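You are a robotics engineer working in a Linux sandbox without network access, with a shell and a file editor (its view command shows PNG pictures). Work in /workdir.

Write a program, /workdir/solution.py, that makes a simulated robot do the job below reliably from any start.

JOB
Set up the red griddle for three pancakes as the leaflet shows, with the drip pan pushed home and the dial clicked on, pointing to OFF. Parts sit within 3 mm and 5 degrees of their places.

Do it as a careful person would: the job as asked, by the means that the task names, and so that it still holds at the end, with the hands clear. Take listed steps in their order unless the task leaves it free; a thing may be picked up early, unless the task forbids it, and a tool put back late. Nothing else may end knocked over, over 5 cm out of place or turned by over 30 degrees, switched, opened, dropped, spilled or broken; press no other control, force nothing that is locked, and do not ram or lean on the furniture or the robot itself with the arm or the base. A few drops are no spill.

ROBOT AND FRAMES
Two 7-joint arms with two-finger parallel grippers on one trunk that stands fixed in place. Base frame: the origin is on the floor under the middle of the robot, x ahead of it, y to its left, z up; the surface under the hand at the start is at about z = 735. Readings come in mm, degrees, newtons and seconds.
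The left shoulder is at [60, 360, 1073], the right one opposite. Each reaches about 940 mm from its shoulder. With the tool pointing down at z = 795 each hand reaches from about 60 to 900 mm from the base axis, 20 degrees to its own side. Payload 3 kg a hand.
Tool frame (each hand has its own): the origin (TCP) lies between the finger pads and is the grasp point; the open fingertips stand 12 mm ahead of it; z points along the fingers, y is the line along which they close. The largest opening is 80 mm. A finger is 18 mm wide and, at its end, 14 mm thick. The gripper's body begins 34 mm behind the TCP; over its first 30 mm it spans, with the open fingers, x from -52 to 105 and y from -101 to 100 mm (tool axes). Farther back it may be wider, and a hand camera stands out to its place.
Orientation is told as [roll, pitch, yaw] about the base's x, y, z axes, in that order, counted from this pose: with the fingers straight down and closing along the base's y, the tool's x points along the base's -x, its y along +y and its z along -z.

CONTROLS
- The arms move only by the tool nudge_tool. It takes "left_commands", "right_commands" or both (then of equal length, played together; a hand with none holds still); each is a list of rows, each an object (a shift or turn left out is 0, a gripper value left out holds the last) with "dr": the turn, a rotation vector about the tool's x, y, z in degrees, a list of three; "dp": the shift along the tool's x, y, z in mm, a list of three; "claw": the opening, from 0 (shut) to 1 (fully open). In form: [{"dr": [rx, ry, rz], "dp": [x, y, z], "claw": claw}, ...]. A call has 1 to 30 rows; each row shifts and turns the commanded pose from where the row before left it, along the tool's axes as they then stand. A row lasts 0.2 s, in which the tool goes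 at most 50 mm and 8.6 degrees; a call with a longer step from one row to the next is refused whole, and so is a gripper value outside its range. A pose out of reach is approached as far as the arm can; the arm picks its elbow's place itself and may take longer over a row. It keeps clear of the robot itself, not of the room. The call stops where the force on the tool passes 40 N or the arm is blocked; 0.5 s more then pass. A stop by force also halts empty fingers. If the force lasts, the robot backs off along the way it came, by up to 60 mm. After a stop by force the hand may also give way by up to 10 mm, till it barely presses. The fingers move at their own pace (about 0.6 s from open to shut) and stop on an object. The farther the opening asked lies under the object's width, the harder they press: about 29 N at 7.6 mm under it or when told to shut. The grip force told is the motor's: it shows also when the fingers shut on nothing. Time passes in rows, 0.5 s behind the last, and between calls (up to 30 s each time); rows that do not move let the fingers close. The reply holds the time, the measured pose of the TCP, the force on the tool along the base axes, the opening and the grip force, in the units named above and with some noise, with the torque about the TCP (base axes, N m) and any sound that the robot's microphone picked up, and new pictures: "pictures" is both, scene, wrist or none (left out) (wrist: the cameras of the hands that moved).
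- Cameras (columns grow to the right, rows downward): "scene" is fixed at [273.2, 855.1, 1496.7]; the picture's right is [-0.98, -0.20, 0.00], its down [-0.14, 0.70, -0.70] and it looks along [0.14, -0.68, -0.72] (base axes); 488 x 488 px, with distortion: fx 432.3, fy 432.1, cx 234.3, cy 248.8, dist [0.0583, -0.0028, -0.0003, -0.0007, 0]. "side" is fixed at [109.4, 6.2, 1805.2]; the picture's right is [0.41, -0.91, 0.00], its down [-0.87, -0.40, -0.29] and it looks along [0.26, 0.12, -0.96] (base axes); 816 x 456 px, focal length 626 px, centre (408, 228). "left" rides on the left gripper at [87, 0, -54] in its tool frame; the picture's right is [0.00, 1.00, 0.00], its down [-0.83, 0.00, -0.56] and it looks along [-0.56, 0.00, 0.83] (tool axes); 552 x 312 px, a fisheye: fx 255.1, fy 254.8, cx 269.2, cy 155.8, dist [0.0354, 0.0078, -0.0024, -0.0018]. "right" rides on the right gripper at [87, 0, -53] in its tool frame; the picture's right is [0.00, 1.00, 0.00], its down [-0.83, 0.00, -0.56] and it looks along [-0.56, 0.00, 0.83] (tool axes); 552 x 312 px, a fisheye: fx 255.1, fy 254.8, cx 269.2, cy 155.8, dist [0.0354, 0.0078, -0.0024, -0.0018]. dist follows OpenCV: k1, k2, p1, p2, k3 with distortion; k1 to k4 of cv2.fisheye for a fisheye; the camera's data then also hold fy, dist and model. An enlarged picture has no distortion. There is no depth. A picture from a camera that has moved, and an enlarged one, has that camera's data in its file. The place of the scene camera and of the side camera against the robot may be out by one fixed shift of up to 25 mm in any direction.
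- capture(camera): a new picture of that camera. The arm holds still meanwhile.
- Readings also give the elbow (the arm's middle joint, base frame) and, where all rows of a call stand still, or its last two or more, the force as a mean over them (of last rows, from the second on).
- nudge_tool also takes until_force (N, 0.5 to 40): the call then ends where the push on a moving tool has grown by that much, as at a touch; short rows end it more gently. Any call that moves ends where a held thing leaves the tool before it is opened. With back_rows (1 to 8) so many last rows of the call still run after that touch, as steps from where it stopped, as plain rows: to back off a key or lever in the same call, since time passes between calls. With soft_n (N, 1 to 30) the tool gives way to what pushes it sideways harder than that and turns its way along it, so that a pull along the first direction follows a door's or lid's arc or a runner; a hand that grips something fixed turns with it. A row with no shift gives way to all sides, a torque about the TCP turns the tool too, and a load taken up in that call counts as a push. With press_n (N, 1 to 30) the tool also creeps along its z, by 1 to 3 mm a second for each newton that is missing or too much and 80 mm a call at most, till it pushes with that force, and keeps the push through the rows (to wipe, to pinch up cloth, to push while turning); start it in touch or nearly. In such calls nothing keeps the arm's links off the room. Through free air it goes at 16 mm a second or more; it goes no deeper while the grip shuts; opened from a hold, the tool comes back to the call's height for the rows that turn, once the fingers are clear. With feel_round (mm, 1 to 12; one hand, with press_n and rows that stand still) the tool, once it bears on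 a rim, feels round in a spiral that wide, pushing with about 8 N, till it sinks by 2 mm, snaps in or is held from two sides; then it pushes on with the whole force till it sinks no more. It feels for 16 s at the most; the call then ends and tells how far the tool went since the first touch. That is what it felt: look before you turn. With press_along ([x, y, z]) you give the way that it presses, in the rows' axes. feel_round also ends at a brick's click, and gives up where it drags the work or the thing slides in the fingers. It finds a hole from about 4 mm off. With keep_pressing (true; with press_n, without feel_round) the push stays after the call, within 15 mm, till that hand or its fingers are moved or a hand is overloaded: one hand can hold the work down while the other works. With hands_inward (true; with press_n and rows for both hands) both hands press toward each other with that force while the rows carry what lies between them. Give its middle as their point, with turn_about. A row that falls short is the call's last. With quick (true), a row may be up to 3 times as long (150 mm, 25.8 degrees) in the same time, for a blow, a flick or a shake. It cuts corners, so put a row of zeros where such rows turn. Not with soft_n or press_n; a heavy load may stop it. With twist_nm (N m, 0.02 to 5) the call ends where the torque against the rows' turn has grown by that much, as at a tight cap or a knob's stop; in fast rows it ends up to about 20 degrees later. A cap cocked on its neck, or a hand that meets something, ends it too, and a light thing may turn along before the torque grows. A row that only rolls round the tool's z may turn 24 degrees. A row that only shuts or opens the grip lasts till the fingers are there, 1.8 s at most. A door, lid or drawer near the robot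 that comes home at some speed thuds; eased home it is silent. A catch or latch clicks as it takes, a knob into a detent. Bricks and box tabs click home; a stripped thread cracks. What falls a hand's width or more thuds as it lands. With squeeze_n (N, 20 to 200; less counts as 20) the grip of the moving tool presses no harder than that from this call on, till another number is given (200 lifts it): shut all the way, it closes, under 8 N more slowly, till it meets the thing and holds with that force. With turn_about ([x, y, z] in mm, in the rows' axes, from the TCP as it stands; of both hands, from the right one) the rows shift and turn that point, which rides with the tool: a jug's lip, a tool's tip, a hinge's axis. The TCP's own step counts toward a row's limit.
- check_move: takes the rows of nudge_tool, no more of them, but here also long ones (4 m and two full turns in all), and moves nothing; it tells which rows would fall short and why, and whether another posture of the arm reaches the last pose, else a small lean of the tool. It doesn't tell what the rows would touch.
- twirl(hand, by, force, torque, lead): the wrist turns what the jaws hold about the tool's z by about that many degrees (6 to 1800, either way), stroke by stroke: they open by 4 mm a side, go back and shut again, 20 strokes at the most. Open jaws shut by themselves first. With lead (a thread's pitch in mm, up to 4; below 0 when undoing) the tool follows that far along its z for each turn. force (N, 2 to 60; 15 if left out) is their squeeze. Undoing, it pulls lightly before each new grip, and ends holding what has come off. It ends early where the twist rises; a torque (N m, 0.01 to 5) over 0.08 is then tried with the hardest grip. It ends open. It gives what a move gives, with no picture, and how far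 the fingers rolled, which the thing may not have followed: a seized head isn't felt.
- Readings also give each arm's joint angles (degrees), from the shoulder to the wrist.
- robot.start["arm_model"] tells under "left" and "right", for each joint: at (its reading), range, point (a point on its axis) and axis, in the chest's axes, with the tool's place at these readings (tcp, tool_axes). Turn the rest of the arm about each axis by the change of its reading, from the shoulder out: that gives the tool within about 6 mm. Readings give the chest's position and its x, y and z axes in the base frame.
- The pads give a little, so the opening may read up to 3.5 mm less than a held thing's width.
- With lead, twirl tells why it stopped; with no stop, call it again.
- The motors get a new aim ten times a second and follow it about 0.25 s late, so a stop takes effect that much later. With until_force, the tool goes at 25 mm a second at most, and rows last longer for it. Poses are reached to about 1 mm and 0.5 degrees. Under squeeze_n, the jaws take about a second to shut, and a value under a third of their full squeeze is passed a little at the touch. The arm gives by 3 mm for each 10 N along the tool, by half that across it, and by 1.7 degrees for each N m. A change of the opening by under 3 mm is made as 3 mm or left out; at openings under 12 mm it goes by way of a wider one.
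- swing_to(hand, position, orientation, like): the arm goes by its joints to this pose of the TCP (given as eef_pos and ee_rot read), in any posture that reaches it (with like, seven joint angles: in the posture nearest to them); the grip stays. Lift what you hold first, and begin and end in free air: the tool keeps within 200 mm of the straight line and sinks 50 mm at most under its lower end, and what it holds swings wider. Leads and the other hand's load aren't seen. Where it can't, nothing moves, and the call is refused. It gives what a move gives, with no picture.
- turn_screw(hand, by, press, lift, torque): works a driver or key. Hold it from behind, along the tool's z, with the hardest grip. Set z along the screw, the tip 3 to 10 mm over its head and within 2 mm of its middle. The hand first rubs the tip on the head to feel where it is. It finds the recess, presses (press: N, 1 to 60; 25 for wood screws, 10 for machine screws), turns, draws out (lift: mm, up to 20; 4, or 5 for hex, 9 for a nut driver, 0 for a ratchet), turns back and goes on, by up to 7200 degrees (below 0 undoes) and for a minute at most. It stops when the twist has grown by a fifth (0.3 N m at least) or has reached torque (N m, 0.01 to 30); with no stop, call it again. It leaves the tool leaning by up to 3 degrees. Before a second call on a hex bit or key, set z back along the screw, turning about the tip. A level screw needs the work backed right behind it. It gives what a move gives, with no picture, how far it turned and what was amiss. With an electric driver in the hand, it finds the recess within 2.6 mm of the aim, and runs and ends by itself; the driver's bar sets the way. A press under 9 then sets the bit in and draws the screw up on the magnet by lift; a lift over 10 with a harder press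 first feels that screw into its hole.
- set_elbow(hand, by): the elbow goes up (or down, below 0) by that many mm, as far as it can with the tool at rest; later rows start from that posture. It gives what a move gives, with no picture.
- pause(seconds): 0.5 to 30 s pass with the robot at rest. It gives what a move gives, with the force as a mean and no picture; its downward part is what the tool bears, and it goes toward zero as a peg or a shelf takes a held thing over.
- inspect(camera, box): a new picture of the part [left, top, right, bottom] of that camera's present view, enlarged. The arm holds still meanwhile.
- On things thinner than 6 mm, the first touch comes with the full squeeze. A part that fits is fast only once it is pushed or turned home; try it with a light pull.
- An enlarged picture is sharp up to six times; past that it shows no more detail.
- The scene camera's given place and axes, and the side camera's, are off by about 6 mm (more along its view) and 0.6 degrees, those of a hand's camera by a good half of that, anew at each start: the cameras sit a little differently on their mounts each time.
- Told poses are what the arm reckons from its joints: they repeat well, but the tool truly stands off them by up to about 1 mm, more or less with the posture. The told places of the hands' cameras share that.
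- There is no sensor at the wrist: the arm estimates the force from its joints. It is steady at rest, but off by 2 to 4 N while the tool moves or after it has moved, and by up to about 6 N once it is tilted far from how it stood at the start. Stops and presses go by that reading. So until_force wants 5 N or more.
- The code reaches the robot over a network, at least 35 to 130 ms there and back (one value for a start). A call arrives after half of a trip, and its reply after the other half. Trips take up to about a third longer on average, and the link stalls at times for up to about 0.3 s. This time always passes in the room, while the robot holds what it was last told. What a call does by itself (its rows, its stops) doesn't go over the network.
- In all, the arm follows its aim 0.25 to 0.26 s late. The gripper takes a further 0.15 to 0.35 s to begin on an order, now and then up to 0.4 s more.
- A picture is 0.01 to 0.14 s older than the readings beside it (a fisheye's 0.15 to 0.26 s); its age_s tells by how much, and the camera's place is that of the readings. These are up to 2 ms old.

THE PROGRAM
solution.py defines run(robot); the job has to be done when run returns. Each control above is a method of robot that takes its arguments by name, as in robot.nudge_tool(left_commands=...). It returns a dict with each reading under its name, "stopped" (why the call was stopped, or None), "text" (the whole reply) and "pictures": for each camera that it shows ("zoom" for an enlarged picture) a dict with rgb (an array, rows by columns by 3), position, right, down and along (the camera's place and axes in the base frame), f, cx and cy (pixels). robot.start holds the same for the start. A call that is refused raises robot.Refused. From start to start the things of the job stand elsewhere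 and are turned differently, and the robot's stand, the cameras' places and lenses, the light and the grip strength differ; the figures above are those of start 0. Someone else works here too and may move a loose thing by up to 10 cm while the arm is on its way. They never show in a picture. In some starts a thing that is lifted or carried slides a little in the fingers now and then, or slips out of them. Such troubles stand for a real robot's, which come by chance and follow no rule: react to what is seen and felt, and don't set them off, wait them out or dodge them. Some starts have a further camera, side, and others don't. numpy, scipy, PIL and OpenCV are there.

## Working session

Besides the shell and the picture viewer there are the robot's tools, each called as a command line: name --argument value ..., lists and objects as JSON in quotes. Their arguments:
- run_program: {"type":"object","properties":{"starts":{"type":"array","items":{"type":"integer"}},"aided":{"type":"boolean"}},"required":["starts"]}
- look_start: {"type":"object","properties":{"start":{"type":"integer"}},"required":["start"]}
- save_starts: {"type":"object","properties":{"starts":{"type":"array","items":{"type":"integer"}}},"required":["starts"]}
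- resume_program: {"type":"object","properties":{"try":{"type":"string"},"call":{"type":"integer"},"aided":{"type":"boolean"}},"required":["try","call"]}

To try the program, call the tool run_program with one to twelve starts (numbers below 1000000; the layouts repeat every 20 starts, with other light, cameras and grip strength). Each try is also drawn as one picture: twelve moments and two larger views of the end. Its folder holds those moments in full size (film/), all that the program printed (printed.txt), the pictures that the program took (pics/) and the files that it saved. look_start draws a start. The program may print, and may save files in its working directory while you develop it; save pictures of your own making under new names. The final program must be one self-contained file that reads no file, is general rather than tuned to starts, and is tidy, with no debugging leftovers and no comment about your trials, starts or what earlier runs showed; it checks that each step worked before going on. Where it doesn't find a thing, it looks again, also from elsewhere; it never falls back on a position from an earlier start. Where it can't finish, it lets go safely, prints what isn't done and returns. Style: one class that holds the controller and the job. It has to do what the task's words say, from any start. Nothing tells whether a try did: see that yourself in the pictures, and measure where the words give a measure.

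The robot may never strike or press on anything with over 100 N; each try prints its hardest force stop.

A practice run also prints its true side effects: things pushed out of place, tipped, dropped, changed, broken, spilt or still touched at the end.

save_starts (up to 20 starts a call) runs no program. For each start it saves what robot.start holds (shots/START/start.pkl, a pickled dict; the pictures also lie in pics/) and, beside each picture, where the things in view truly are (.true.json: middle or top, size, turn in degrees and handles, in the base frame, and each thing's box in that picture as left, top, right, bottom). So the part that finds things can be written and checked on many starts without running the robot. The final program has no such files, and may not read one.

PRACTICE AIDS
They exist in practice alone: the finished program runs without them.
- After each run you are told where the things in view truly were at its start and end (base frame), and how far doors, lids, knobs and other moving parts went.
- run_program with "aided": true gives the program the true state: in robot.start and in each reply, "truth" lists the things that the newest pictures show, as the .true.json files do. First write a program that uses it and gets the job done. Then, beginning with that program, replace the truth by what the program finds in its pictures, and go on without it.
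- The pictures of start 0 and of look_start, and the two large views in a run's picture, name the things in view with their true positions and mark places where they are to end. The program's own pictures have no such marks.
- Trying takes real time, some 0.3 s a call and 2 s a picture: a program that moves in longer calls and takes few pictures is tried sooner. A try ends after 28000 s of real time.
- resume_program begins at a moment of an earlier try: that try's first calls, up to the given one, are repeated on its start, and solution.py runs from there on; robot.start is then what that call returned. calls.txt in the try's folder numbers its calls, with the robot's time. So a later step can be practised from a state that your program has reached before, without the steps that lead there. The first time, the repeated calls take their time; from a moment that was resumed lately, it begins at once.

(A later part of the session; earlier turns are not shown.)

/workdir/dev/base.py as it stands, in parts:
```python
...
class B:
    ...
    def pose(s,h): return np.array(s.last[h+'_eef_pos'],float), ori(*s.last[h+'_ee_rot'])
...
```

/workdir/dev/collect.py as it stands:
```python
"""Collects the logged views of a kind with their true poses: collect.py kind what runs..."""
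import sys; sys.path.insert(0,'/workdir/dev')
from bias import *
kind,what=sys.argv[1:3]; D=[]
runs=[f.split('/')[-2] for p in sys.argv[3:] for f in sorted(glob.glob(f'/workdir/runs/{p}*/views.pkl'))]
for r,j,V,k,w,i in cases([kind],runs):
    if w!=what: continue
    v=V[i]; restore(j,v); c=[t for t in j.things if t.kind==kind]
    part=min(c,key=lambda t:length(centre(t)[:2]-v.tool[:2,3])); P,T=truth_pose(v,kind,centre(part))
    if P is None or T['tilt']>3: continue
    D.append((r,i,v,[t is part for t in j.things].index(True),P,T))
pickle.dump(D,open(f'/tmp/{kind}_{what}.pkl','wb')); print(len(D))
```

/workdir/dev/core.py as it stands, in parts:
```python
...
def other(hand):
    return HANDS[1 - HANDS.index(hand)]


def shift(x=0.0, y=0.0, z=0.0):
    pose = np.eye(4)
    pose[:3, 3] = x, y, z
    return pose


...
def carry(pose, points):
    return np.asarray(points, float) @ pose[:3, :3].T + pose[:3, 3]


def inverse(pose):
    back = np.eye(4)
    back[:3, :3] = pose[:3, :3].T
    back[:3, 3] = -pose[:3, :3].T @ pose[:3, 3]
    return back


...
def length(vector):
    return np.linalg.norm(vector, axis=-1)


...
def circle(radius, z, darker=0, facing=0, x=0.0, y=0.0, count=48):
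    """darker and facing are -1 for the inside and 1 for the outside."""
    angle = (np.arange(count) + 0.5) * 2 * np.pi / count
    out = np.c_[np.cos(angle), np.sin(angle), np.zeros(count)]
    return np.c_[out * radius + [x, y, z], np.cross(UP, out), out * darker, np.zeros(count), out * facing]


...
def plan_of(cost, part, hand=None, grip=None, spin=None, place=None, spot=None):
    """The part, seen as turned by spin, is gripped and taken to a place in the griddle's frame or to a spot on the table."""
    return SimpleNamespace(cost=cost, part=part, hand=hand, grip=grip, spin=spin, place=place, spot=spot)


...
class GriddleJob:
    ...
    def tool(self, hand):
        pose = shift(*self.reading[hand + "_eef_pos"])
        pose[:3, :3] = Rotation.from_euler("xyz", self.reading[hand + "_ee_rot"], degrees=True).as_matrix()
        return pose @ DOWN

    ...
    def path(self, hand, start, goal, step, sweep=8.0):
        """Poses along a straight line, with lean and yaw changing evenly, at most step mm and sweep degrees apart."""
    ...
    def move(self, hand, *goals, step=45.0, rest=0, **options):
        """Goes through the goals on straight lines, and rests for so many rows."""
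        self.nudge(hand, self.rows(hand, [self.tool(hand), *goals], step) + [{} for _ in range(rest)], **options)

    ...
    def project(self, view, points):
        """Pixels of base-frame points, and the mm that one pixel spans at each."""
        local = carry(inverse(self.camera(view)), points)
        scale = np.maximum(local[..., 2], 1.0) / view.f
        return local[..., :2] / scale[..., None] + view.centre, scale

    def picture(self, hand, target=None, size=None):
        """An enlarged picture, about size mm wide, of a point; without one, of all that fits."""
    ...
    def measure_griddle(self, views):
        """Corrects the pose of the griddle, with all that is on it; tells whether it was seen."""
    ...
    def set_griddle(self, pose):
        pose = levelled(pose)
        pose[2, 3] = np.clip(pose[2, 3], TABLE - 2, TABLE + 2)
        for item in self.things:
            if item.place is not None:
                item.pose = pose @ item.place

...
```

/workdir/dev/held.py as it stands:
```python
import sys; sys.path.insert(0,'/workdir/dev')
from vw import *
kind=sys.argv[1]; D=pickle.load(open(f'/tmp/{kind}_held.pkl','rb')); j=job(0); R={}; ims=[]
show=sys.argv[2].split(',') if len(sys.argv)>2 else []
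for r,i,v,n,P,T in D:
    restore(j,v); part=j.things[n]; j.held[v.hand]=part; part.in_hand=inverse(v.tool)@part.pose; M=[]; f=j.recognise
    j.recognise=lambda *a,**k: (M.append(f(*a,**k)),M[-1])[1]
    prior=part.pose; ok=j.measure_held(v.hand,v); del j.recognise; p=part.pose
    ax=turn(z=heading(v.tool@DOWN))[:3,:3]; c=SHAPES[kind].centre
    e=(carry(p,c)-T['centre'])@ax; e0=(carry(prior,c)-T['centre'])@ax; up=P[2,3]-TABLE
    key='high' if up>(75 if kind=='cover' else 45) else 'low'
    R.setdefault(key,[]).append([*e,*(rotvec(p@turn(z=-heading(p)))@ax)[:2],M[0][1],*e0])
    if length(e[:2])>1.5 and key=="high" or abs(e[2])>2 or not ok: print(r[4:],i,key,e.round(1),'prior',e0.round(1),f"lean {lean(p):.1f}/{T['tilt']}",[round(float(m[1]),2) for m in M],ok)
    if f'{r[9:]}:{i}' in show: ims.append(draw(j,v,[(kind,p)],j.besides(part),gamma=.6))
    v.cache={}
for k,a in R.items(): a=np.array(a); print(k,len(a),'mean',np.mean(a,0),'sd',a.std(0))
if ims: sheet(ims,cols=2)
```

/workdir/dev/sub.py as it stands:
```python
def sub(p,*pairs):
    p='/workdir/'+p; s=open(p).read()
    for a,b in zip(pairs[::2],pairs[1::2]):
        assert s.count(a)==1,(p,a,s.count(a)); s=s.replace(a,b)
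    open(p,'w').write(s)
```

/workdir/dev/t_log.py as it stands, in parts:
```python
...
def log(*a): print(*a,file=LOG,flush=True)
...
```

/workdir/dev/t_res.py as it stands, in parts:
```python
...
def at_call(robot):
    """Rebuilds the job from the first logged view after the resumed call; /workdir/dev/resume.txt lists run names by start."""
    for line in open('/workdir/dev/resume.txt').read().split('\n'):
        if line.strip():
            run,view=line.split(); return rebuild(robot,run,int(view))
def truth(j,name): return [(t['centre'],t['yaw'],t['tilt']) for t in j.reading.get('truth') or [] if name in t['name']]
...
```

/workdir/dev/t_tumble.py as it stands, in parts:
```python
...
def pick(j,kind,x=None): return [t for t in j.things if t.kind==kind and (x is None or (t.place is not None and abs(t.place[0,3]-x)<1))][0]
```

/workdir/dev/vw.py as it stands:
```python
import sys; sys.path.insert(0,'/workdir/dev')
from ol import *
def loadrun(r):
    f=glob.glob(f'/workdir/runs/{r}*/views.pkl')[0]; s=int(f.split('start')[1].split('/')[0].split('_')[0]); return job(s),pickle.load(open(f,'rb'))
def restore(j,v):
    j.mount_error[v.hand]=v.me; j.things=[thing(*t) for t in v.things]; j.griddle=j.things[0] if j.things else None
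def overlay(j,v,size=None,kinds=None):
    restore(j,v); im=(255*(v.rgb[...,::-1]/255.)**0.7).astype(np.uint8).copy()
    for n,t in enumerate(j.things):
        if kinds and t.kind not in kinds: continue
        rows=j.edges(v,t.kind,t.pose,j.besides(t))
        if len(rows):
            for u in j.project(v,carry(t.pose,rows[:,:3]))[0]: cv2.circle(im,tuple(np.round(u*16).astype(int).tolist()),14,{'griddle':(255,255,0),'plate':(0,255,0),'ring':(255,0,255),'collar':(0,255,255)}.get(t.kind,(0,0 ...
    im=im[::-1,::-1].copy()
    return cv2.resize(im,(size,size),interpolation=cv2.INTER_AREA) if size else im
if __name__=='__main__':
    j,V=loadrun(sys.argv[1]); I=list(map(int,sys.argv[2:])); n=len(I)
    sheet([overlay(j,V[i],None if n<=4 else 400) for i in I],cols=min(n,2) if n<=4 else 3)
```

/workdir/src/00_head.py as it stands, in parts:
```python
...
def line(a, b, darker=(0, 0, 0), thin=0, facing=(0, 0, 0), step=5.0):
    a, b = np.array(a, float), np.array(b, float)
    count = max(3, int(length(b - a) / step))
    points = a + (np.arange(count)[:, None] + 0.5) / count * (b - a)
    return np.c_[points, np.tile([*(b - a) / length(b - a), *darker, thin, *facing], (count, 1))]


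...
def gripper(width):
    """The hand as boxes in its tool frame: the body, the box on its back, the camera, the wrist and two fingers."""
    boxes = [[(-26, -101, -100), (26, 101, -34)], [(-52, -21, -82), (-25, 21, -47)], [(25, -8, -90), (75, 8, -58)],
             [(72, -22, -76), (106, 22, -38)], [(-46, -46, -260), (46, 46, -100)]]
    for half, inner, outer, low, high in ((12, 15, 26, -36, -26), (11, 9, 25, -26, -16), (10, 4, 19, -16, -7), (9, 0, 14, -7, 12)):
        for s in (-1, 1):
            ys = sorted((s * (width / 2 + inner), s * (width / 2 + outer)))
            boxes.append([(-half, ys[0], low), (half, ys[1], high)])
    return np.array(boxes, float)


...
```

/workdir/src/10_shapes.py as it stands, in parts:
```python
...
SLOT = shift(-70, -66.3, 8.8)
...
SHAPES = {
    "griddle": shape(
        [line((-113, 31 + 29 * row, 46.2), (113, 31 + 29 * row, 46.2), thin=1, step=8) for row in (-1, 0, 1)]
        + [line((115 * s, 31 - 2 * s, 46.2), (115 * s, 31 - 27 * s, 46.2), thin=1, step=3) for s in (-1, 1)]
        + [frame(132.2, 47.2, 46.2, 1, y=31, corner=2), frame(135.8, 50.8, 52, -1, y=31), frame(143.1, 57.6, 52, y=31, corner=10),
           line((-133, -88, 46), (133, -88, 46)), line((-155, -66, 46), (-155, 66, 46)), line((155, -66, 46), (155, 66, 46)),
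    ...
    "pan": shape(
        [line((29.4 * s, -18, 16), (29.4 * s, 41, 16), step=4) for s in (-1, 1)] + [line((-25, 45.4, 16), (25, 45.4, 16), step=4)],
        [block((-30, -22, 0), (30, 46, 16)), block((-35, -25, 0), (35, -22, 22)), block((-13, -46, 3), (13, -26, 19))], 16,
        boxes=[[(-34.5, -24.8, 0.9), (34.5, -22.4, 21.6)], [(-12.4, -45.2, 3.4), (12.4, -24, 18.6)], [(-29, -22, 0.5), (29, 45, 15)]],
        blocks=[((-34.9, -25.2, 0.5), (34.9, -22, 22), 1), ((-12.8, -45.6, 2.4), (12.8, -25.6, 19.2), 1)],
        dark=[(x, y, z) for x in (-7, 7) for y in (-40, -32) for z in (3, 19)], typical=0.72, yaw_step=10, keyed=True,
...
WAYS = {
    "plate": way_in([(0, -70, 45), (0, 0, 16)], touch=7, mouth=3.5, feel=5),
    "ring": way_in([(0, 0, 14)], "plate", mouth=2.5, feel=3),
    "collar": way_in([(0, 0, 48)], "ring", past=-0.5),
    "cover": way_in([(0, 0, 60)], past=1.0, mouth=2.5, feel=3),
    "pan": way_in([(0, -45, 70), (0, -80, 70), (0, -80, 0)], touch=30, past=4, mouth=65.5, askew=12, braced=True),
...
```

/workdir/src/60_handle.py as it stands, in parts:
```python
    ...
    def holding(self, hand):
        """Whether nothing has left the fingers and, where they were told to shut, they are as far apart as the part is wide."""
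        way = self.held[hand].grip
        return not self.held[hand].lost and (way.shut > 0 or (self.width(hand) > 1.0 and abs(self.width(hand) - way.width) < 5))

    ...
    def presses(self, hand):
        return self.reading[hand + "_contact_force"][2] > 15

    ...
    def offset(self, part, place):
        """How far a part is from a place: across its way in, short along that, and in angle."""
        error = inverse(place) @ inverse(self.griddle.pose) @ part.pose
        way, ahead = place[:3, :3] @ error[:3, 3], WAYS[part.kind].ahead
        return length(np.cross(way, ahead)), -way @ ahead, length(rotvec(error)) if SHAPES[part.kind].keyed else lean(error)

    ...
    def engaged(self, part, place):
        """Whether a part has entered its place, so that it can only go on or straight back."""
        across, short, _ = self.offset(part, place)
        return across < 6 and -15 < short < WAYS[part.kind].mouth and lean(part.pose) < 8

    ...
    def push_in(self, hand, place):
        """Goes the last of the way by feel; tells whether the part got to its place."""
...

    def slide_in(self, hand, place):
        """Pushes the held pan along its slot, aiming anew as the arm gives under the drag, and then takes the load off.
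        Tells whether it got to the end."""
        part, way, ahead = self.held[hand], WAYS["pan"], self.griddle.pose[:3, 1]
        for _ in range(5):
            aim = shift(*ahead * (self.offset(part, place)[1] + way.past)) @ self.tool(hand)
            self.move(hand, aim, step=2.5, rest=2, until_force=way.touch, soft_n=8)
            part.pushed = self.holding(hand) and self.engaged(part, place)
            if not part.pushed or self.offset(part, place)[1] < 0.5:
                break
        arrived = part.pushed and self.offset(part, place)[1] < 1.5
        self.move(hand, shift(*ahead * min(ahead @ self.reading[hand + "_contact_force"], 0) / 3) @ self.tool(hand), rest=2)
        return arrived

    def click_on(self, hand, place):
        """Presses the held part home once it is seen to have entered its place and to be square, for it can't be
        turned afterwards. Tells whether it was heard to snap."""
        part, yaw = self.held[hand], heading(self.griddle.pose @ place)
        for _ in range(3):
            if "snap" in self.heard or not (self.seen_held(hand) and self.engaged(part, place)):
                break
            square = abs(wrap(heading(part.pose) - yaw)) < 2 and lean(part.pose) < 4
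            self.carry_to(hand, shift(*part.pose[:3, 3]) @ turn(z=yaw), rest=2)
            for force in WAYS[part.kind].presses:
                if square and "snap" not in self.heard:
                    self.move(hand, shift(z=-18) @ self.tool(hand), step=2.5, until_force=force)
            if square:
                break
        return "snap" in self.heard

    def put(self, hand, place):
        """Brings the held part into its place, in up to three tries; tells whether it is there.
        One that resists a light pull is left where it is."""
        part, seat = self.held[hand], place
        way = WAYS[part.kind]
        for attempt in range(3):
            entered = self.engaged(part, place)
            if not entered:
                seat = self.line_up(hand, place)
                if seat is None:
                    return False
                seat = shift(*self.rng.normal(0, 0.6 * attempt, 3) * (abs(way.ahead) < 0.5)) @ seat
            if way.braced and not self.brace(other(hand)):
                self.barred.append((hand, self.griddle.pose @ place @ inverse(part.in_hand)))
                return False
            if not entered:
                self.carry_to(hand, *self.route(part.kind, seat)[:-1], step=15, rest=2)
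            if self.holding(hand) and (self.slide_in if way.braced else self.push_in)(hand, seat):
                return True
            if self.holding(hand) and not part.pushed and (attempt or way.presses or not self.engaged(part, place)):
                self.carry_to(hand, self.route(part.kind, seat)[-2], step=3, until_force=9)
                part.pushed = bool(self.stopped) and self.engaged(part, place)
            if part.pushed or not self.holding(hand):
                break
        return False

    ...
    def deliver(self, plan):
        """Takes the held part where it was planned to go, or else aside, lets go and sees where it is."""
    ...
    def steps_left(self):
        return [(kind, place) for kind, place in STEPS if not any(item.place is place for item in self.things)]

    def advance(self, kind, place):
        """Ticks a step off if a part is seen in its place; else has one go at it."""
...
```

View /tmp/a.png

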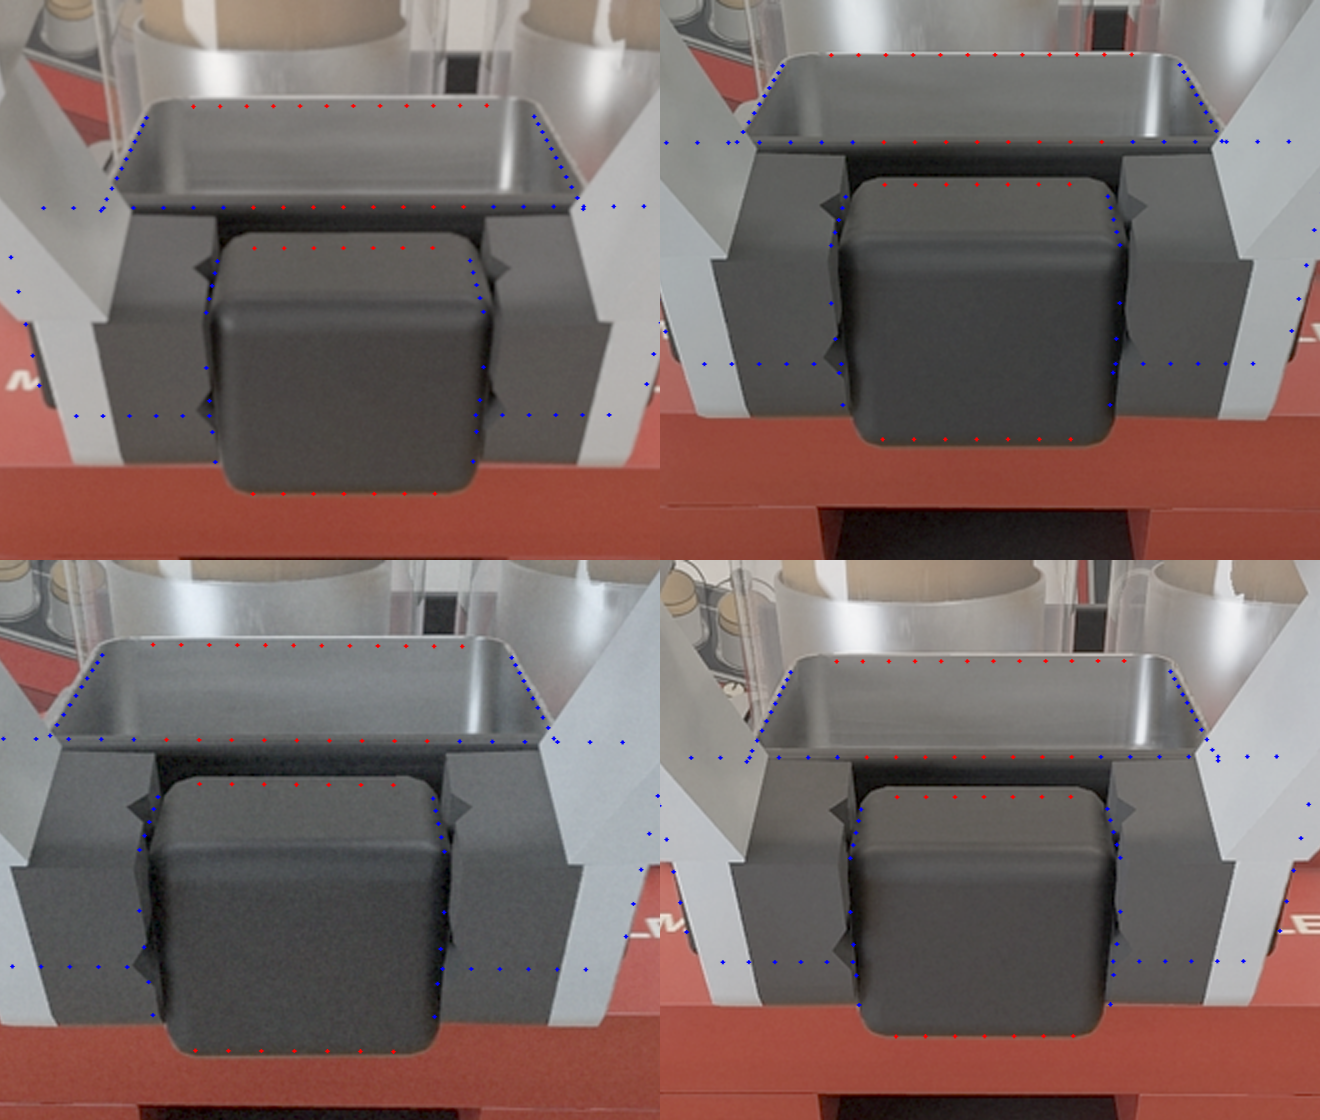

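```bash
cd /workdir && cat > /tmp/q.py <<'E'
import sys; sys.path.insert(0,'/workdir/dev')
from vw import *
j,V=loadrun('024_start49'); ims=[]
for i in (87,88):
    v=V[i]; restore(j,v); K=2 if i==87 else 2
    im=cv2.resize((255*(v.rgb[...,::-1]/255.)**0.8).astype(np.uint8),None,fx=K,fy=K,interpolation=cv2.INTER_CUBIC)
    for x,col in ((9,(0,0,255)),(-9,(255,0,0))):
        for inner,z in [(0,12),(0,-7),(9.4,-7),(14,12),(14,-7)]+[(9.4+0.7*k,-7-k) for k in range(3,28,3)]:
            for s in (-1,1):
                u=j.project(v,carry(v.tool,[(x,s*(v.width/2+inner),z)]))[0][0]
                cv2.circle(im,tuple(np.round((u*K+.5)*16).astype(int).tolist()),34,col,-1,cv2.LINE_AA,4)
    ims.append(im[::-1,::-1][:560].copy())
cv2.imwrite('/tmp/a.png',np.vstack(ims))
E
python3 /tmp/q.py
```

```text
(no output)
```

View /tmp/a.png

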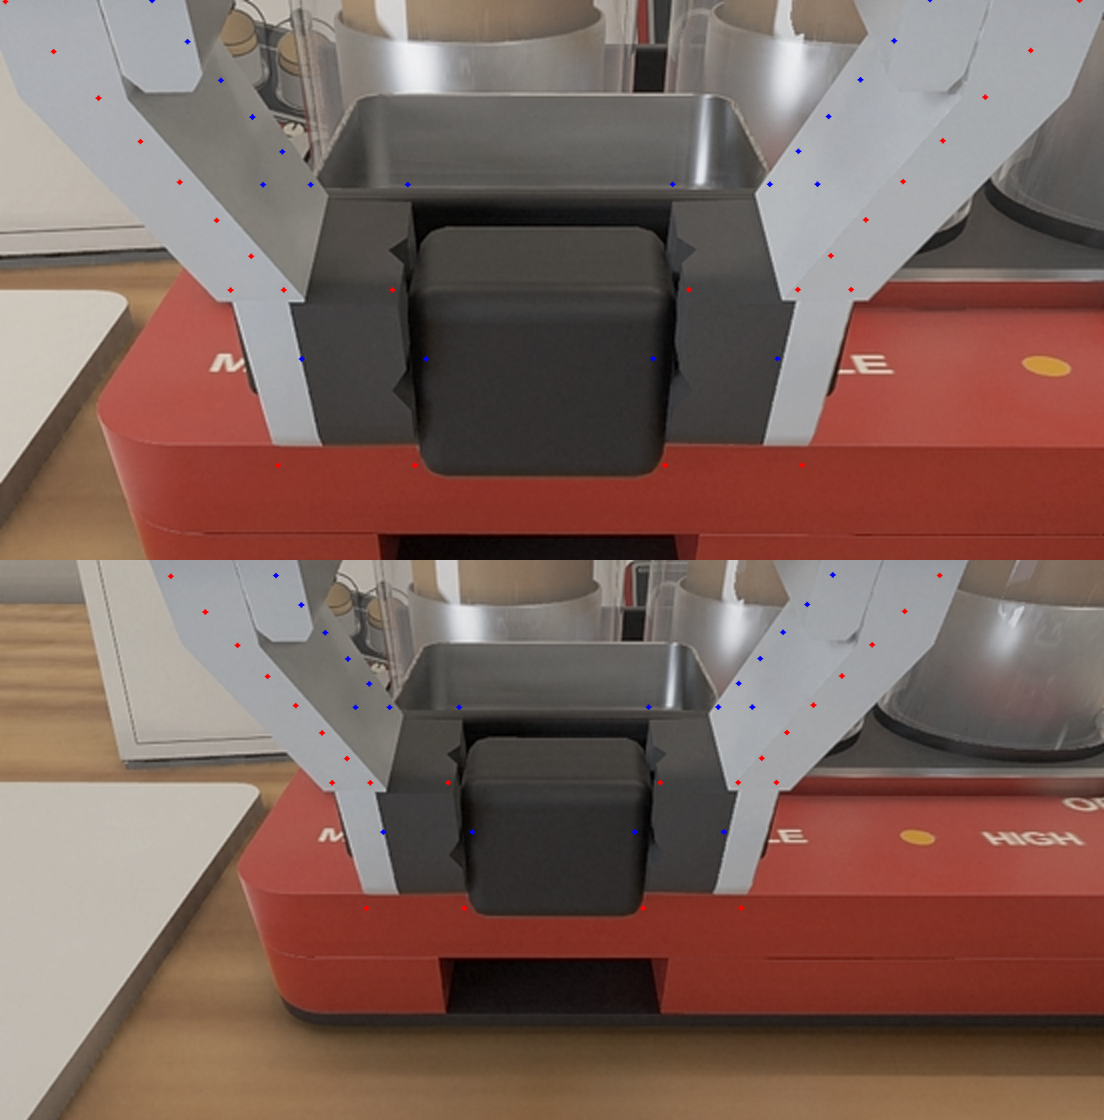

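```bash
cd /workdir/dev && python3 - <<'E'
from sub import sub
sub('src/00_head.py','((12, 15, 26, -36, -26), (11, 9, 25, -26, -16), (10, 4, 19, -16, -7), (9, 0, 14, -7, 12))','((12, 15, 27, -36, -26), (11, 14, 26, -26, -16), (10, 8, 20, -16, -7), (9, 0, 14, -7, 12))')
sub('src/10_shapes.py','''        [line((29.4 * s, -18, 16), (29.4 * s, 41, 16), step=4) for s in (-1, 1)] + [line((-25, 45.4, 16), (25, 45.4, 16), step=4)],
''','''        [line((29.4 * s, -18, 16), (29.4 * s, 41, 16), step=4) for s in (-1, 1)]
        + [line((-25, 45.4, 16), (25, 45.4, 16), step=4), line((-10, -25.2, 20), (10, -25.2, 20), step=3)],
''','((-12.8, -45.6, 2.4), (12.8, -25.6, 19.2), 1)','((-12.8, -45.6, 2.4), (12.8, -23.6, 19.2), 1)')
E
cd .. && python3 dev/build.py dev/t_log.py && sed -i 's/if length(e\[:2\])>1.5 and/if M[0][1]<.95 or length(e[:2])>1.5 and/' dev/held.py && python3 dev/held.py pan; cat dev/bias.py
```

```text
start45 85 high [ 0.7  0.2 -0.8] prior [  2.9   0.4 -11.7] lean 1.4/1 [0.53, 0.53, 0.44, 0.26, 0.53, 1.38] True
low 6 mean [ 0.35 -0.07 -0.22 -0.05 -0.02  1.3   0.17 -0.11 -0.42] sd [0.4  0.83 0.22 0.2  0.18 0.05 0.49 0.79 0.48]
high 25 mean [ 0.42  0.01 -0.62  0.03 -0.18  1.25  0.55  0.03 -1.2 ] sd [0.52 0.42 0.36 0.17 0.37 0.16 0.76 0.49 2.21]
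import sys; sys.path.insert(0,'/workdir/dev')
from vw import *
from det import NAMES
import re
def cases(kinds,runs):
    for r in runs:
        j,V=loadrun(r); L=open(glob.glob(f'/workdir/runs/{r}*/log.txt')[0]).read().splitlines(); kind=None
        for l in L:
            if l.startswith('== '): kind=l.split()[1]
            m=re.match(r'   (confirm|held|base) v(\d+) True',l)
            if m and kind in kinds: yield r,j,V,kind,m[1],int(m[2])
def truth_pose(v,kind,near):
    T=[t for t in v.truth if t['name']==NAMES.get(kind,'red griddle')]
    if not T: return None,None
    T=min(T,key=lambda t:length(np.array(t['centre'])-near))
    return shift(*T['centre'])@turn(z=T['yaw'])@shift(*-(SHAPES[kind].centre if kind!='griddle' else np.array([0,0,29.7]))),T
if __name__=='__main__':
    runs=sys.argv[2].split(',') if len(sys.argv)>2 else ['011_start0','011_start1']+[f'012_start{s}' for s in range(2,10)]
    kinds=sys.argv[1].split(','); R={}
    for r,j,V,kind,what,i in cases(kinds,runs):
        v=V[i]; restore(j,v); k='griddle' if what=='base' else kind
        part=min((t for t in j.things if t.kind==k),key=lambda t:length(centre(t)[:2]-v.tool[:2,3]))
        P,T=truth_pose(v,k,centre(part))
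        if P is None or T['tilt']>2 or length((P-part.pose)[:3,3])>8: continue
        if k=='griddle': p,m=j.recognise(k,P,[v],(2,2,.8,.1,.1,.5),j.besides(part))
        else: p,m=j.recognise(k,P,[v],(1.5,1.5,1.5,2,2,2),j.besides(part))
        at=carry(inverse(P),v.tool[:3,3]) if k=='griddle' else SHAPES[k].centre
        e=(carry(p,at)-carry(P,at)); ax=turn(z=heading(v.tool@DOWN))[:3,:3]
        key=what if what!='confirm' else ('far' if v.tool[2,3]-centre(part)[2]>100 else 'near')
        if len(sys.argv)>3 and key in sys.argv[3]: print(r,i,key,e@ax,rotvec(p@inverse(P))@ax,round(m,2),T['tilt'],T['size'])
        R.setdefault((kind,key),[]).append([*(e@ax),*(rotvec(p@inverse(P))@ax),m])
    for k,a in sorted(R.items()):
        a=np.array(a); print(k,len(a),'mean',np.median(a,0),'sd',a.std(0))
```

```bash
cd /workdir && sed -i 's/if M\[0\]\[1\]<.95 or /if M[0][1]<.8 or /' dev/held.py; (python3 dev/bias.py pan 020_start10,020_start11,020_start12,021_start15,021_start16,022_start40,022_start41,024_start45,024_start46,024_start48 > /tmp/b.txt &) ; for k in dial plate ring; do python3 dev/collect.py $k held 022 024; python3 dev/held.py $k; done; cat /tmp/b.txt
```

```text
21
start40 96 high [-2.2 -0.7  0.8] prior [-1.2 -0.7  0.5] lean 0.6/1 [1.25] True
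start41 95 high [-1.9 -0.7  0.9] prior [-1.1 -1.   0.3] lean 0.3/1 [1.15] True
start43 104 high [-1.6  0.4  1. ] prior [-0.7  0.6  0.3] lean 0.8/1 [1.09] True
start46 95 high [-2.1 -0.4  1.3] prior [-1.7 -0.4  1.5] lean 2.3/0 [1.25] True
start48 103 high [-2.2 -0.7  1.9] prior [-1.1 -0.6  3.5] lean 1.3/0 [1.05] True
high 18 mean [-1.06 -0.14  0.97  0.03 -0.9   1.07 -0.28 -0.06  0.34] sd [0.72 0.45 0.39 0.27 0.58 0.12 0.66 0.64 1.04]
low 3 mean [-0.02 -0.16 -0.02 -0.1  -0.84  1.13  0.48 -0.16 -0.89] sd [0.51 0.28 0.24 0.11 0.74 0.06 0.55 0.91 0.15]
23
start41 25 high [-1.4 -0.7 -0.9] prior [-1.3 -0.4 -0.7] lean 3.0/0 [0.99] True
start43 26 high [-0.8  0.6 -0.3] prior [ -0.7   1.1 -12.5] lean 1.0/1 [0.41, 0.28, 0.37, 0.83, 1.07, 1.08] True
start46 23 high [-1.  -1.2  0.3] prior [-0.1 -0.9  0.3] lean 0.5/0 [1.15] True
start46 25 high [-1.  -1.3  0.8] prior [-0.8 -1.1  0.3] lean 0.5/0 [1.09] True
high 23 mean [-0.37 -0.04 -0.48 -0.22 -0.05  1.01 -0.27 -0.18 -0.84] sd [0.55 0.59 0.53 1.06 0.36 0.14 0.57 0.53 2.54]
60
start40 46 high [-2.2 -0.4 -0.8] prior [-0.6 -0.1 -1. ] lean 3.0/1 [1.23] True
high 60 mean [-0.07  0.17 -0.04 -0.05  0.26  1.32  0.08  0.14 -0.22] sd [0.59 0.58 0.36 0.23 0.64 0.07 0.65 0.56 0.44]
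('pan', 'base') 21 mean [-0.92  0.07 -0.4  -0.   -0.   -0.02  1.1 ] sd [0.52 0.64 0.32 0.02 0.02 0.19 0.02]
('pan', 'far') 10 mean [ 0.18 -0.17 -1.21 -0.05 -0.39  0.03  1.27] sd [0.53 0.69 0.5  0.17 0.15 0.38 0.05]
('pan', 'held') 13 mean [ 0.16  0.18 -0.47  0.12 -0.08 -0.18  1.25] sd [0.6  0.53 0.48 0.32 0.39 0.38 0.09]
('pan', 'near') 23 mean [ 0.49 -0.29 -0.65 -0.19 -0.35 -0.11  1.1 ] sd [0.54 0.52 0.64 0.55 0.71 0.51 0.21]
```

```bash
cd /workdir && for k in collar cover; do python3 dev/collect.py $k held 022 024; python3 dev/held.py $k; done; cat dev/t_res.py dev/t_tumble.py; cat dev/resume.txt; sed -n '232,244p' runs/024_start49/calls.txt | cut -c1-200
```

```text
60
high 60 mean [ 0.1   0.1  -0.06 -0.04  0.07  1.15 -0.    0.05  0.09] sd [0.53 0.51 0.45 0.34 0.28 0.04 0.62 0.97 1.09]
60
start40 70 high [-1.4 -0.5 -0. ] prior [-0.1 -0.3 -1.1] lean 1.9/1 [1.02] True
start40 82 high [ 0.8 -1.6 -1.4] prior [ 0.7 -0.1 -2.6] lean 2.0/1 [0.99] True
start41 71 high [-1.8 -0.1 -0.4] prior [-0.2 -1.  -1. ] lean 1.5/1 [1.04] True
start43 78 high [ 1.1  1.1 -0.6] prior [ 0.1  0.1 -1.1] lean 2.2/2 [1.0] True
start44 65 high [1.1 1.8 0.3] prior [0.7 1.8 0.6] lean 0.8/2 [0.98] True
start44 71 high [ 2.  -0.3 -0.5] prior [-0.2 -0.2  0.7] lean 2.7/0 [1.05] True
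start47 71 high [ 3.5 -0.1 -2.3] prior [ 2.2  0.8 -1.1] lean 0.3/1 [0.81, 0.95, 0.82, 0.8, 1.04, 1.02] True
start48 82 high [-1.6  0.   0.9] prior [-1.1 -1.1  0.2] lean 1.0/0 [1.2] True
high 30 mean [ 0.07  0.03 -0.12  0.24 -0.3   1.03  0.29 -0.04 -0.54] sd [1.12 0.71 0.76 0.61 1.09 0.09 0.67 0.68 0.8 ]
low 30 mean [-0.69  0.1   0.19  0.1   0.42  1.07 -0.2   0.13  0.16] sd [0.55 0.5  0.57 0.47 0.41 0.08 0.83 0.54 1.13]
import glob
def rebuild(robot,run,view):
    V=pickle.load(open(glob.glob(f'/workdir/runs/{run}*/views.pkl')[0],'rb')); s=int(run.split('start')[1])
    s0=pickle.load(open(f'/workdir/shots/{s%20}/start.pkl','rb'))
    j=GriddleJob(SimpleNamespace(start=s0)); now=dict(robot.start)
    class R:
        start=s0
        def __getattr__(self,k): return getattr(robot,k)
    j.robot=R(); j.reading.update(now)
    for v in V[:view+1]: j.mount_error[v.hand]=v.me
    j.things=[thing(*t) for t in V[view].things]; j.griddle=j.things[0]
    for t in j.things[1:]:
        if t.place is not None: t.place=min((p for k,p in STEPS if k==t.kind),key=lambda p:length((p-t.place)[:3,3])); t.pushed=True
    instrument(j); return j
def at_call(robot):
    """Rebuilds the job from the first logged view after the resumed call; /workdir/dev/resume.txt lists run names by start."""
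    for line in open('/workdir/dev/resume.txt').read().split('\n'):
        if line.strip():
            run,view=line.split(); return rebuild(robot,run,int(view))
def truth(j,name): return [(t['centre'],t['yaw'],t['tilt']) for t in j.reading.get('truth') or [] if name in t['name']]
def run(robot):
    try: experiment(robot)
    except Exception: log(traceback.format_exc()); print('CRASH')
    pickle.dump(VIEWS,open('views.pkl','wb'))
def tumble(j,part,spot,angle,hand='right',height=4,gi=0,yaw=0):
    """Drops a part tilted about the closing line."""
    m=SHAPES[part.kind]; part.place=None; part.pushed=False
    pick=j.holds(part,part.pose)[HANDS.index(hand)]
    if gi is None: gi=int(pick.min(1).argmin())
    plan=plan_of(0,part,hand,m.grips[gi],m.spins[pick[gi].argmin()]); j.use(hand)
    for _ in range(3):
        if j.approach(plan): break
        plan.spin=np.eye(4)
    if not j.seize(hand,part,plan.grip): return
    tool=j.griddle.pose@shift(*spot)@turn(z=90+yaw)@turn(y=angle)@DOWN
    low=min(carry(tool@part.in_hand,m.cloud)[:,2].min(),lowest(tool,gripper(plan.grip.opening)).min())
    tool=shift(z=TABLE+BOARD*(abs(spot[0])>190)+height-low)@tool
    j.travel(hand,shift(z=150)@shift(*tool[:3,3])@turn(z=heading(tool@DOWN))@DOWN); j.move(hand,shift(z=150)@tool,tool,step=20,rest=2)
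    log('tumble',part.kind,'at',desc(inverse(j.griddle.pose)@part.pose),j.miss(hand,tool))
    j.held[hand]=None; j.set_opening(hand,80); j.call('pause',seconds=1)
    j.move(hand,j.tool(hand)@shift(z=-50),shift(z=120)@j.tool(hand)@shift(z=-50),step=20)
    j.look_for(hand,part)
    log('   truth',[(t['name'],np.round(carry(inverse(j.griddle.pose),t['centre'])),t['tilt']) for t in j.reading['truth'] if t['tilt']>5])
def pick(j,kind,x=None): return [t for t in j.things if t.kind==kind and (x is None or (t.place is not None and abs(t.place[0,3]-x)<1))][0]
014_start7 86
232 421.0 s nudge_tool
233 421.0 s inspect
234 421.1 s inspect
235 421.5 s check_move
236 425.7 s nudge_tool
237 428.0 s nudge_tool
238 430.7 s nudge_tool
239 433.5 s nudge_tool
240 437.1 s nudge_tool
241 443.3 s nudge_tool
242 444.4 s nudge_tool
243 450.0 s nudge_tool
244 452.2 s nudge_tool
```

```bash
cd /workdir/dev && python3 - <<'E'
from sub import sub
s=open('/workdir/src/60_handle.py').read()
a=s.index('    def slide_in('); b=s.index('    def click_on(')
new='''    def griddle_stays(self, hand):
        """Whether a new picture shows the griddle where it was; if it shows it elsewhere, that is noted."""
        before = self.griddle.pose
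        stays = self.measure_griddle([self.picture(hand)]) and length((self.griddle.pose - before)[:3, 3]) < 4
        if stays:
            self.set_griddle(before)
        return stays

    def slide_in(self, hand, place):
        """Pushes the held pan along its slot in strokes, as long as the griddle stays and is held down. Then takes the
        load off, or draws the pan back if it has caught at the mouth. Tells whether it got to the end."""
        part, way, ahead = self.held[hand], WAYS["pan"], self.griddle.pose[:3, 1]
        short, going = self.offset(part, place)[1], True
        for _ in range(7):
            self.move(hand, shift(*ahead * min(short + way.past, 50)) @ self.tool(hand), step=2.5, rest=2,
                      until_force=way.touch, soft_n=8)
            going = not self.stopped and self.presses(other(hand))
            if short > 30:
                going &= self.griddle_stays(hand)
            short = self.offset(part, place)[1]
            if short < 0.5 or not (going and self.holding(hand) and self.engaged(part, place)):
                break
        part.pushed = self.holding(hand) and self.engaged(part, place) and short < 50
        give = min(ahead @ self.reading[hand + "_contact_force"], 0) / 3 if part.pushed else min(short - 95, 0)
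        self.move(hand, shift(*ahead * give) @ self.tool(hand), step=5, rest=2, until_force=way.touch)
        return part.pushed and short < 1.5

'''
open('/workdir/src/60_handle.py','w').write(s[:a]+new+s[b:])
sub('src/60_handle.py','''            if self.holding(hand) and (self.slide_in if way.braced else self.push_in)(hand, seat):
                return True
''','''            if way.braced:
                return self.holding(hand) and self.slide_in(hand, seat)
            if self.holding(hand) and self.push_in(hand, seat):
                return True
''')
E
cat > t_x.py <<'E'
def experiment(robot):
    j=at_call(robot); h='right'; j.working=h; pan=pick(j,'pan'); pan.grip=SHAPES['pan'].grips[1]; pan.in_hand=inverse(j.tool(h))@pan.pose; j.held[h]=pan
    mh=j.measure_held; n=[0]
    def false_once(hand,v):
        r=mh(hand,v); n[0]+=1
        if n[0]==1: pan.pose=shift(z=-8)@pan.pose; pan.in_hand=inverse(v.tool)@pan.pose
        return r
    j.measure_held=false_once
    j.deliver(plan_of(0,pan,h,pan.grip,np.eye(4),SLOT))
    log(truth(j,'red griddle'),truth(j,'pan'))
    for _ in range(4):
        if j.steps_left()[0][0]=='pan': j.advance(*j.steps_left()[0])
    log(truth(j,'red griddle'),truth(j,'drip'))
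E
echo "024_start49 87" > resume.txt; cd ..; python3 dev/build.py dev/t_log.py dev/t_res.py dev/t_tumble.py dev/t_x.py; python3 -c "import solution"
```

```text
(no output)
```

resume_program --try "024_start49" --call 232 --aided true

```text
start 49: the program ran to its end; ended at 598 s after 103 calls; force stops 0; side effects: none; picture: runs/025_start49/film.png
truly, at the start (base frame, mm): red griddle middle [529.0, 163.0, 765.0], turned -90.0 degrees; griddle plate middle [430.0, 583.0, 758.0], turned -3.0 degrees; pancake ring middle [364.0, 297.0, 755.0], turned 39.0 degrees; paper collar middle [363.0, -119.0, 769.0], turned -27.0 degrees; steam cover middle [314.0, -234.0, 788.0], turned -68.0 degrees; pancake ring middle [467.0, 454.0, 763.0], turned 92.0 degrees; paper collar middle [443.0, -130.0, 769.0], turned -91.0 degrees; steam cover middle [441.0, -227.0, 788.0], turned -91.0 degrees; pancake ring middle [550.0, 425.0, 763.0], turned -90.0 degrees; paper collar middle [620.0, -124.0, 767.0], turned -23.0 degrees; steam cover middle [570.0, -239.0, 788.0], turned 44.0 degrees; drip pan middle [325.0, 51.0, 746.0], turned -157.0 degrees; heat dial middle [404.0, -49.0, 752.0], turned -102.0 degrees; beater whisk middle [685.0, -361.0, 819.0], turned -90.0 degrees; whisk rack middle [685.0, -395.0, 800.0], turned -90.0 degrees; beater whisk middle [685.0, -429.0, 819.0], turned -90.0 degrees
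truly, at the end (base frame, mm): red griddle middle [531.0, 163.0, 765.0], turned -90.0 degrees; griddle plate middle [561.0, 162.0, 796.0], turned -90.0 degrees; pancake ring middle [556.0, 248.0, 806.0], turned 84.0 degrees; paper collar middle [555.0, 76.0, 812.0], turned -28.0 degrees; steam cover middle [556.0, 76.0, 831.0], turned -68.0 degrees; pancake ring middle [555.0, 162.0, 806.0], turned 62.0 degrees; paper collar middle [556.0, 248.0, 812.0], turned -91.0 degrees; steam cover middle [556.0, 249.0, 831.0], turned -91.0 degrees; pancake ring middle [556.0, 76.0, 806.0], turned -90.0 degrees; paper collar middle [555.0, 162.0, 812.0], turned 22.0 degrees; steam cover middle [556.0, 163.0, 831.0], turned 44.0 degrees; drip pan middle [463.0, 234.0, 756.0], turned -90.0 degrees; heat dial middle [404.0, -49.0, 752.0], turned -102.0 degrees; white prep board middle [445.0, 493.0, 739.0], turned -90.0 degrees; pump collar middle [560.0, 764.0, 744.0], turned -90.0 degrees; leaflet middle [771.0, 253.0, 868.0], turned -81.0 degrees
```

```bash
cd /workdir; cat runs/025*/log.txt | cut -c1-200
```

```text
   held v0 True [1.38] d (0.2,-0.0,0.1) y-0.1 t[ 0.3 -0.1]
   base v1 True [1.10] d (0.3,0.9,0.1) y0.1 t[0. 0.] z-0.0
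   ! call 6 t429.2 nudge_tool TOUCH 
  brace True left (-139.0,53.7,56.9) y134.7 t[ -0.3 -45. ] w0.0 F[-10.4  -3.1  27.9] J[9, 31, -15, 123, 68, 59, -14]
     soft [-0.9  0.8 -1.1] [-7.4 -0.6 27. ] [array([ 3.4, 61.8,  0.7])]
   ! call 9 t437.9 nudge_tool TOUCH 
   base v2 False [0.00 0.00] d (0.0,0.0,0.0) y0.0 t[0. 0.] z-0.0
  push -> False off [ 3.4 95.8  0.7] w25.6 F[ 0.2  0.  -1.2] J[50, 45, 17, 103, -37, 35, 93] yaw 0 strain 0.00
  >> put_aside call 13
   held v3 True [0.68 0.72 0.70 0.28 1.25] d (-0.9,0.6,7.9) y0.2 t[2.3 0.4]
   ! call 17 t454.2 nudge_tool TOUCH 
   confirm v4 True [1.00 1.26 1.18] d (0.8,-3.0,1.5) y0.3 t[-0.1 -0. ] z6.6 lean 0.1 
  >> review call 20
   base v5 True [1.04] d (-0.3,2.5,0.1) y-0.4 t[0. 0.] z0.1
   confirm v5 True [1.27 1.26 1.26] d (0.3,-1.3,-0.2) y-0.0 t[-0.3 -0.3] z51.1 lean 0.4 cover
   confirm v5 True [1.13 1.13 1.12] d (0.2,-1.9,-0.8) y-0.0 t[ 0.  -0.1] z50.4 lean 0.1 cover
   confirm v5 True [1.20 1.16 1.16] d (0.4,-0.2,-0.9) y-0.0 t[-0.1  0. ] z50.4 lean 0.1 cover
  review left ['pan', 'dial']
  check -> False off [341.2 -44.    0.9]
[([531.0, 163.0, 765.0], -90.0, 0)] [([556.0, 248.0, 806.0], 84.0, 0), ([555.0, 162.0, 806.0], 62.0, 0), ([556.0, 76.0, 806.0], -90.0, 0), ([507.0, -108.0, 754.0], -90.0, 0)]
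== pan -70 call 26 t466.4
  plan call 26 0s right cost 1.7 at (271.2,-22.3,6.6) y0.9 t[0.1 0. ] grip 1 yaw 1 lean 10 spot False
   confirm v8 True [1.27 1.28 1.27] d (-0.3,-0.3,-0.2) y-0.1 t[-0. -0.] z6.5 lean 0.1 
   confirm v9 True [1.14 1.14 1.16] d (0.1,-0.2,1.1) y0.1 t[ 0.1 -0. ] z7.5 lean 0.1 
  seize -> True w25.6 F[-0.3 -1.   0. ] J[17, 28, 8, 138, -59, 9, 81]
   held v10 True [1.38] d (0.4,-0.1,-0.7) y-0.1 t[ 0.2 -0.1]
   base v11 True [1.10] d (-0.1,-0.0,-0.1) y0.1 t[0. 0.] z-0.1
   ! call 39 t489.7 nudge_tool TOUCH 
  brace True left (-138.9,54.0,57.0) y134.8 t[ -0.1 -45.3] w0.0 F[-10.5  -3.3  29.3] J[5, 31, -11, 122, 66, 58, -13]
     soft [-6.4  2.1 -2.6] [-10.3  -3.3  29.2] [array([ 0.7, 38.2,  0.4])]
   base v12 False [0.00 0.00] d (0.0,0.0,0.0) y0.0 t[0. 0.] z-0.1
  push -> False off [ 0.6 38.2  0.4] w25.6 F[-1.1  3.5 -3.6] J[41, 51, 23, 96, -44, 39, 91] yaw 0 strain 0.00
   base v13 True [1.10] d (0.0,0.3,-0.1) y0.2 t[0. 0.] z-0.2
   confirm v14 True [0.86] d (0.3,1.3,0.1) y-0.2 t[ 1.4 -0. ] z9.0 lean 1.2 
  >> review call 50
   base v15 True [1.08] d (-0.1,-0.4,0.3) y-0.3 t[0. 0.] z0.0
   confirm v15 True [1.31 1.30 1.31] d (-0.0,-1.1,-0.1) y-0.0 t[-0. -0.] z51.2 lean 0.1 cover
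   confirm v15 True [1.16 1.15 1.15] d (1.0,-2.4,-0.7) y-0.0 t[-0.3 -0.6] z50.5 lean 0.7 cover
   confirm v15 True [1.17 1.18 1.17] d (0.5,-0.4,-0.3) y0.0 t[-0.1 -0. ] z50.9 lean 0.1 cover
  review left ['pan', 'dial']
  check -> False off [ 0.1 37.   1.2]
  plan call 56 0s right cost 1.9 at (-70.0,-103.3,8.9) y0.3 t[ 1.2 -0. ] grip 1 yaw 0 lean 11 spot False
   confirm v18 True [1.07] d (-0.0,-0.5,0.3) y-0.2 t[-0.1  0. ] z9.2 lean 1.1 
   confirm v19 True [0.92] d (0.1,0.5,-0.0) y-0.1 t[ 0.1 -0.1] z9.2 lean 1.3 
  seize -> True w25.9 F[-0.1  0.8  1.3] J[44, 50, 21, 96, -44, 38, 93]
   ! call 66 t536.6 nudge_tool TOUCH 
  brace True left (-139.2,53.2,56.9) y135.0 t[ -0.6 -45.3] w0.0 F[-11.9  -4.3  27.7] J[3, 31, -9, 122, 65, 58, -12]
     soft [-6.8  2.5 -0.5] [-11.5  -4.3  27.2] [array([0.6, 4.5, 1.2])]
   base v20 False [0.00 0.00] d (0.0,0.0,0.0) y0.0 t[0. 0.] z0.0
  push -> False off [0.6 4.4 1.2] w25.9 F[-1.6  3.4 -0.5] J[42, 52, 20, 92, -43, 39, 88] yaw -0 strain 0.00
   base v21 True [1.10] d (-0.1,-0.0,-0.2) y0.2 t[0. 0.] z-0.1
   confirm v22 True [0.61] d (0.0,-0.4,0.6) y-0.2 t[0. 0.] z9.0 lean 1.2 
  >> review call 76
   base v23 True [1.08] d (0.3,0.1,-0.1) y-0.2 t[0. 0.] z-0.3
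   confirm v23 True [1.27 1.28 1.29] d (-0.3,-1.0,0.1) y0.0 t[-0.  0.] z51.0 lean 0.0 cover
   confirm v23 True [1.09 1.13 1.15] d (-0.1,-2.2,-0.3) y0.0 t[-0. -0.] z50.6 lean 0.0 cover
   confirm v23 True [1.20 1.17 1.18] d (0.4,-1.1,-0.2) y0.0 t[-0.7 -0.1] z50.8 lean 0.7 cover
  review left ['pan', 'dial']
  check -> False off [0.8 4.9 1.2]
  plan call 82 0s right cost 1.9 at (-70.6,-71.2,9.3) y0.1 t[ 1.2 -0. ] grip 1 yaw -0 lean 11 spot False
   confirm v26 True [0.68] d (0.2,-0.6,-0.1) y0.0 t[-0.  0.] z8.9 lean 1.2 
   confirm v27 True [0.62] d (-0.4,1.1,-0.0) y-0.1 t[-0.  -0.1] z8.9 lean 1.2 
  seize -> True w25.9 F[-0.1  0.9 -0.5] J[44, 52, 18, 92, -40, 38, 87]
   ! call 92 t579.5 nudge_tool TOUCH 
  brace True left (-139.0,54.3,57.4) y135.0 t[ -0.2 -45.1] w0.0 F[-8.7 -3.2 25.9] J[2, 31, -8, 122, 65, 56, -12]
     soft [-8.9  1.3 -0.3] [-8.8 -3.2 27.8] [array([0.8, 4.3, 1.2])]
     soft [-7.7  3.6 -0.4] [-8.9 -3.4 27.9] [array([0.7, 1. , 1.1])]
     soft [-7.5  1.4 -0.5] [-8.6 -3.3 27.6] [array([1.1, 0.2, 1.1])]
  push -> True off [1.1 0.2 1.1] w25.9 F[-2.5  4.4 -0.4] J[43, 52, 18, 92, -40, 38, 86] yaw 0 strain 0.00
   base v28 True [1.10] d (-0.1,0.2,0.4) y0.2 t[0. 0.] z0.1
   confirm v29 True [0.56] d (0.8,-0.1,0.4) y-0.4 t[0.2 0.1] z9.3 lean 1.2 
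  check -> True off [0.5 0.3 1.2]
[([531.0, 163.0, 765.0], -90.0, 0)] [([463.0, 234.0, 756.0], -90.0, 1)]
```

```bash
cd /workdir; python3 dev/vw.py 025_start49 2 12
```

```text
(no output)
```

View /tmp/a.png

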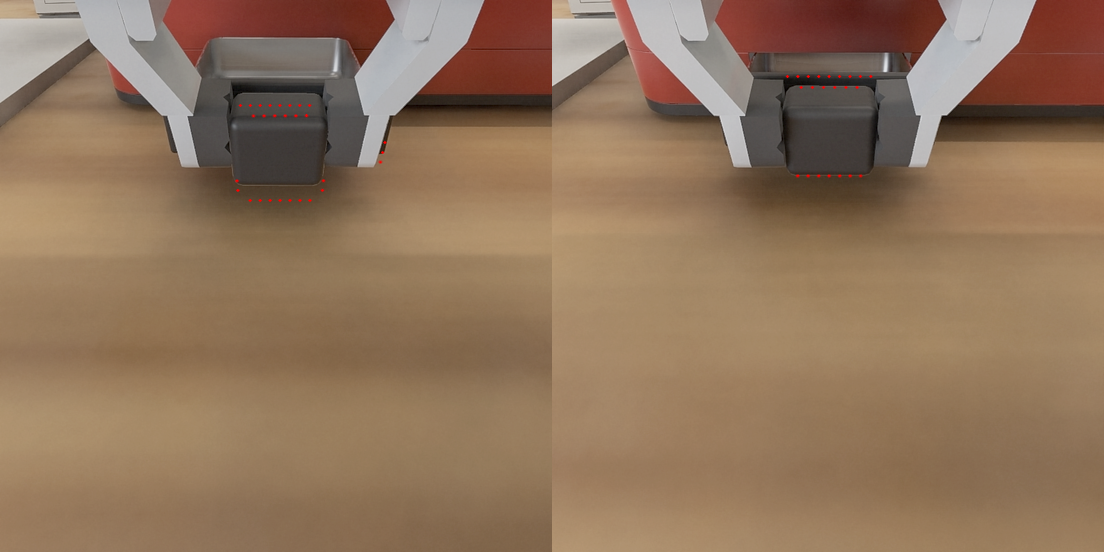

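```bash
cd /workdir/dev && python3 - <<'E'
from sub import sub
sub('src/60_handle.py','going &= self.griddle_stays(hand)','going &= self.griddle_stays(other(hand))')
E
cd ..; sed -i 's/for _ in range(4):/for _ in range(1):/' dev/t_x.py; python3 dev/build.py dev/t_log.py dev/t_res.py dev/t_tumble.py dev/t_x.py
```

```text
(no output)
```

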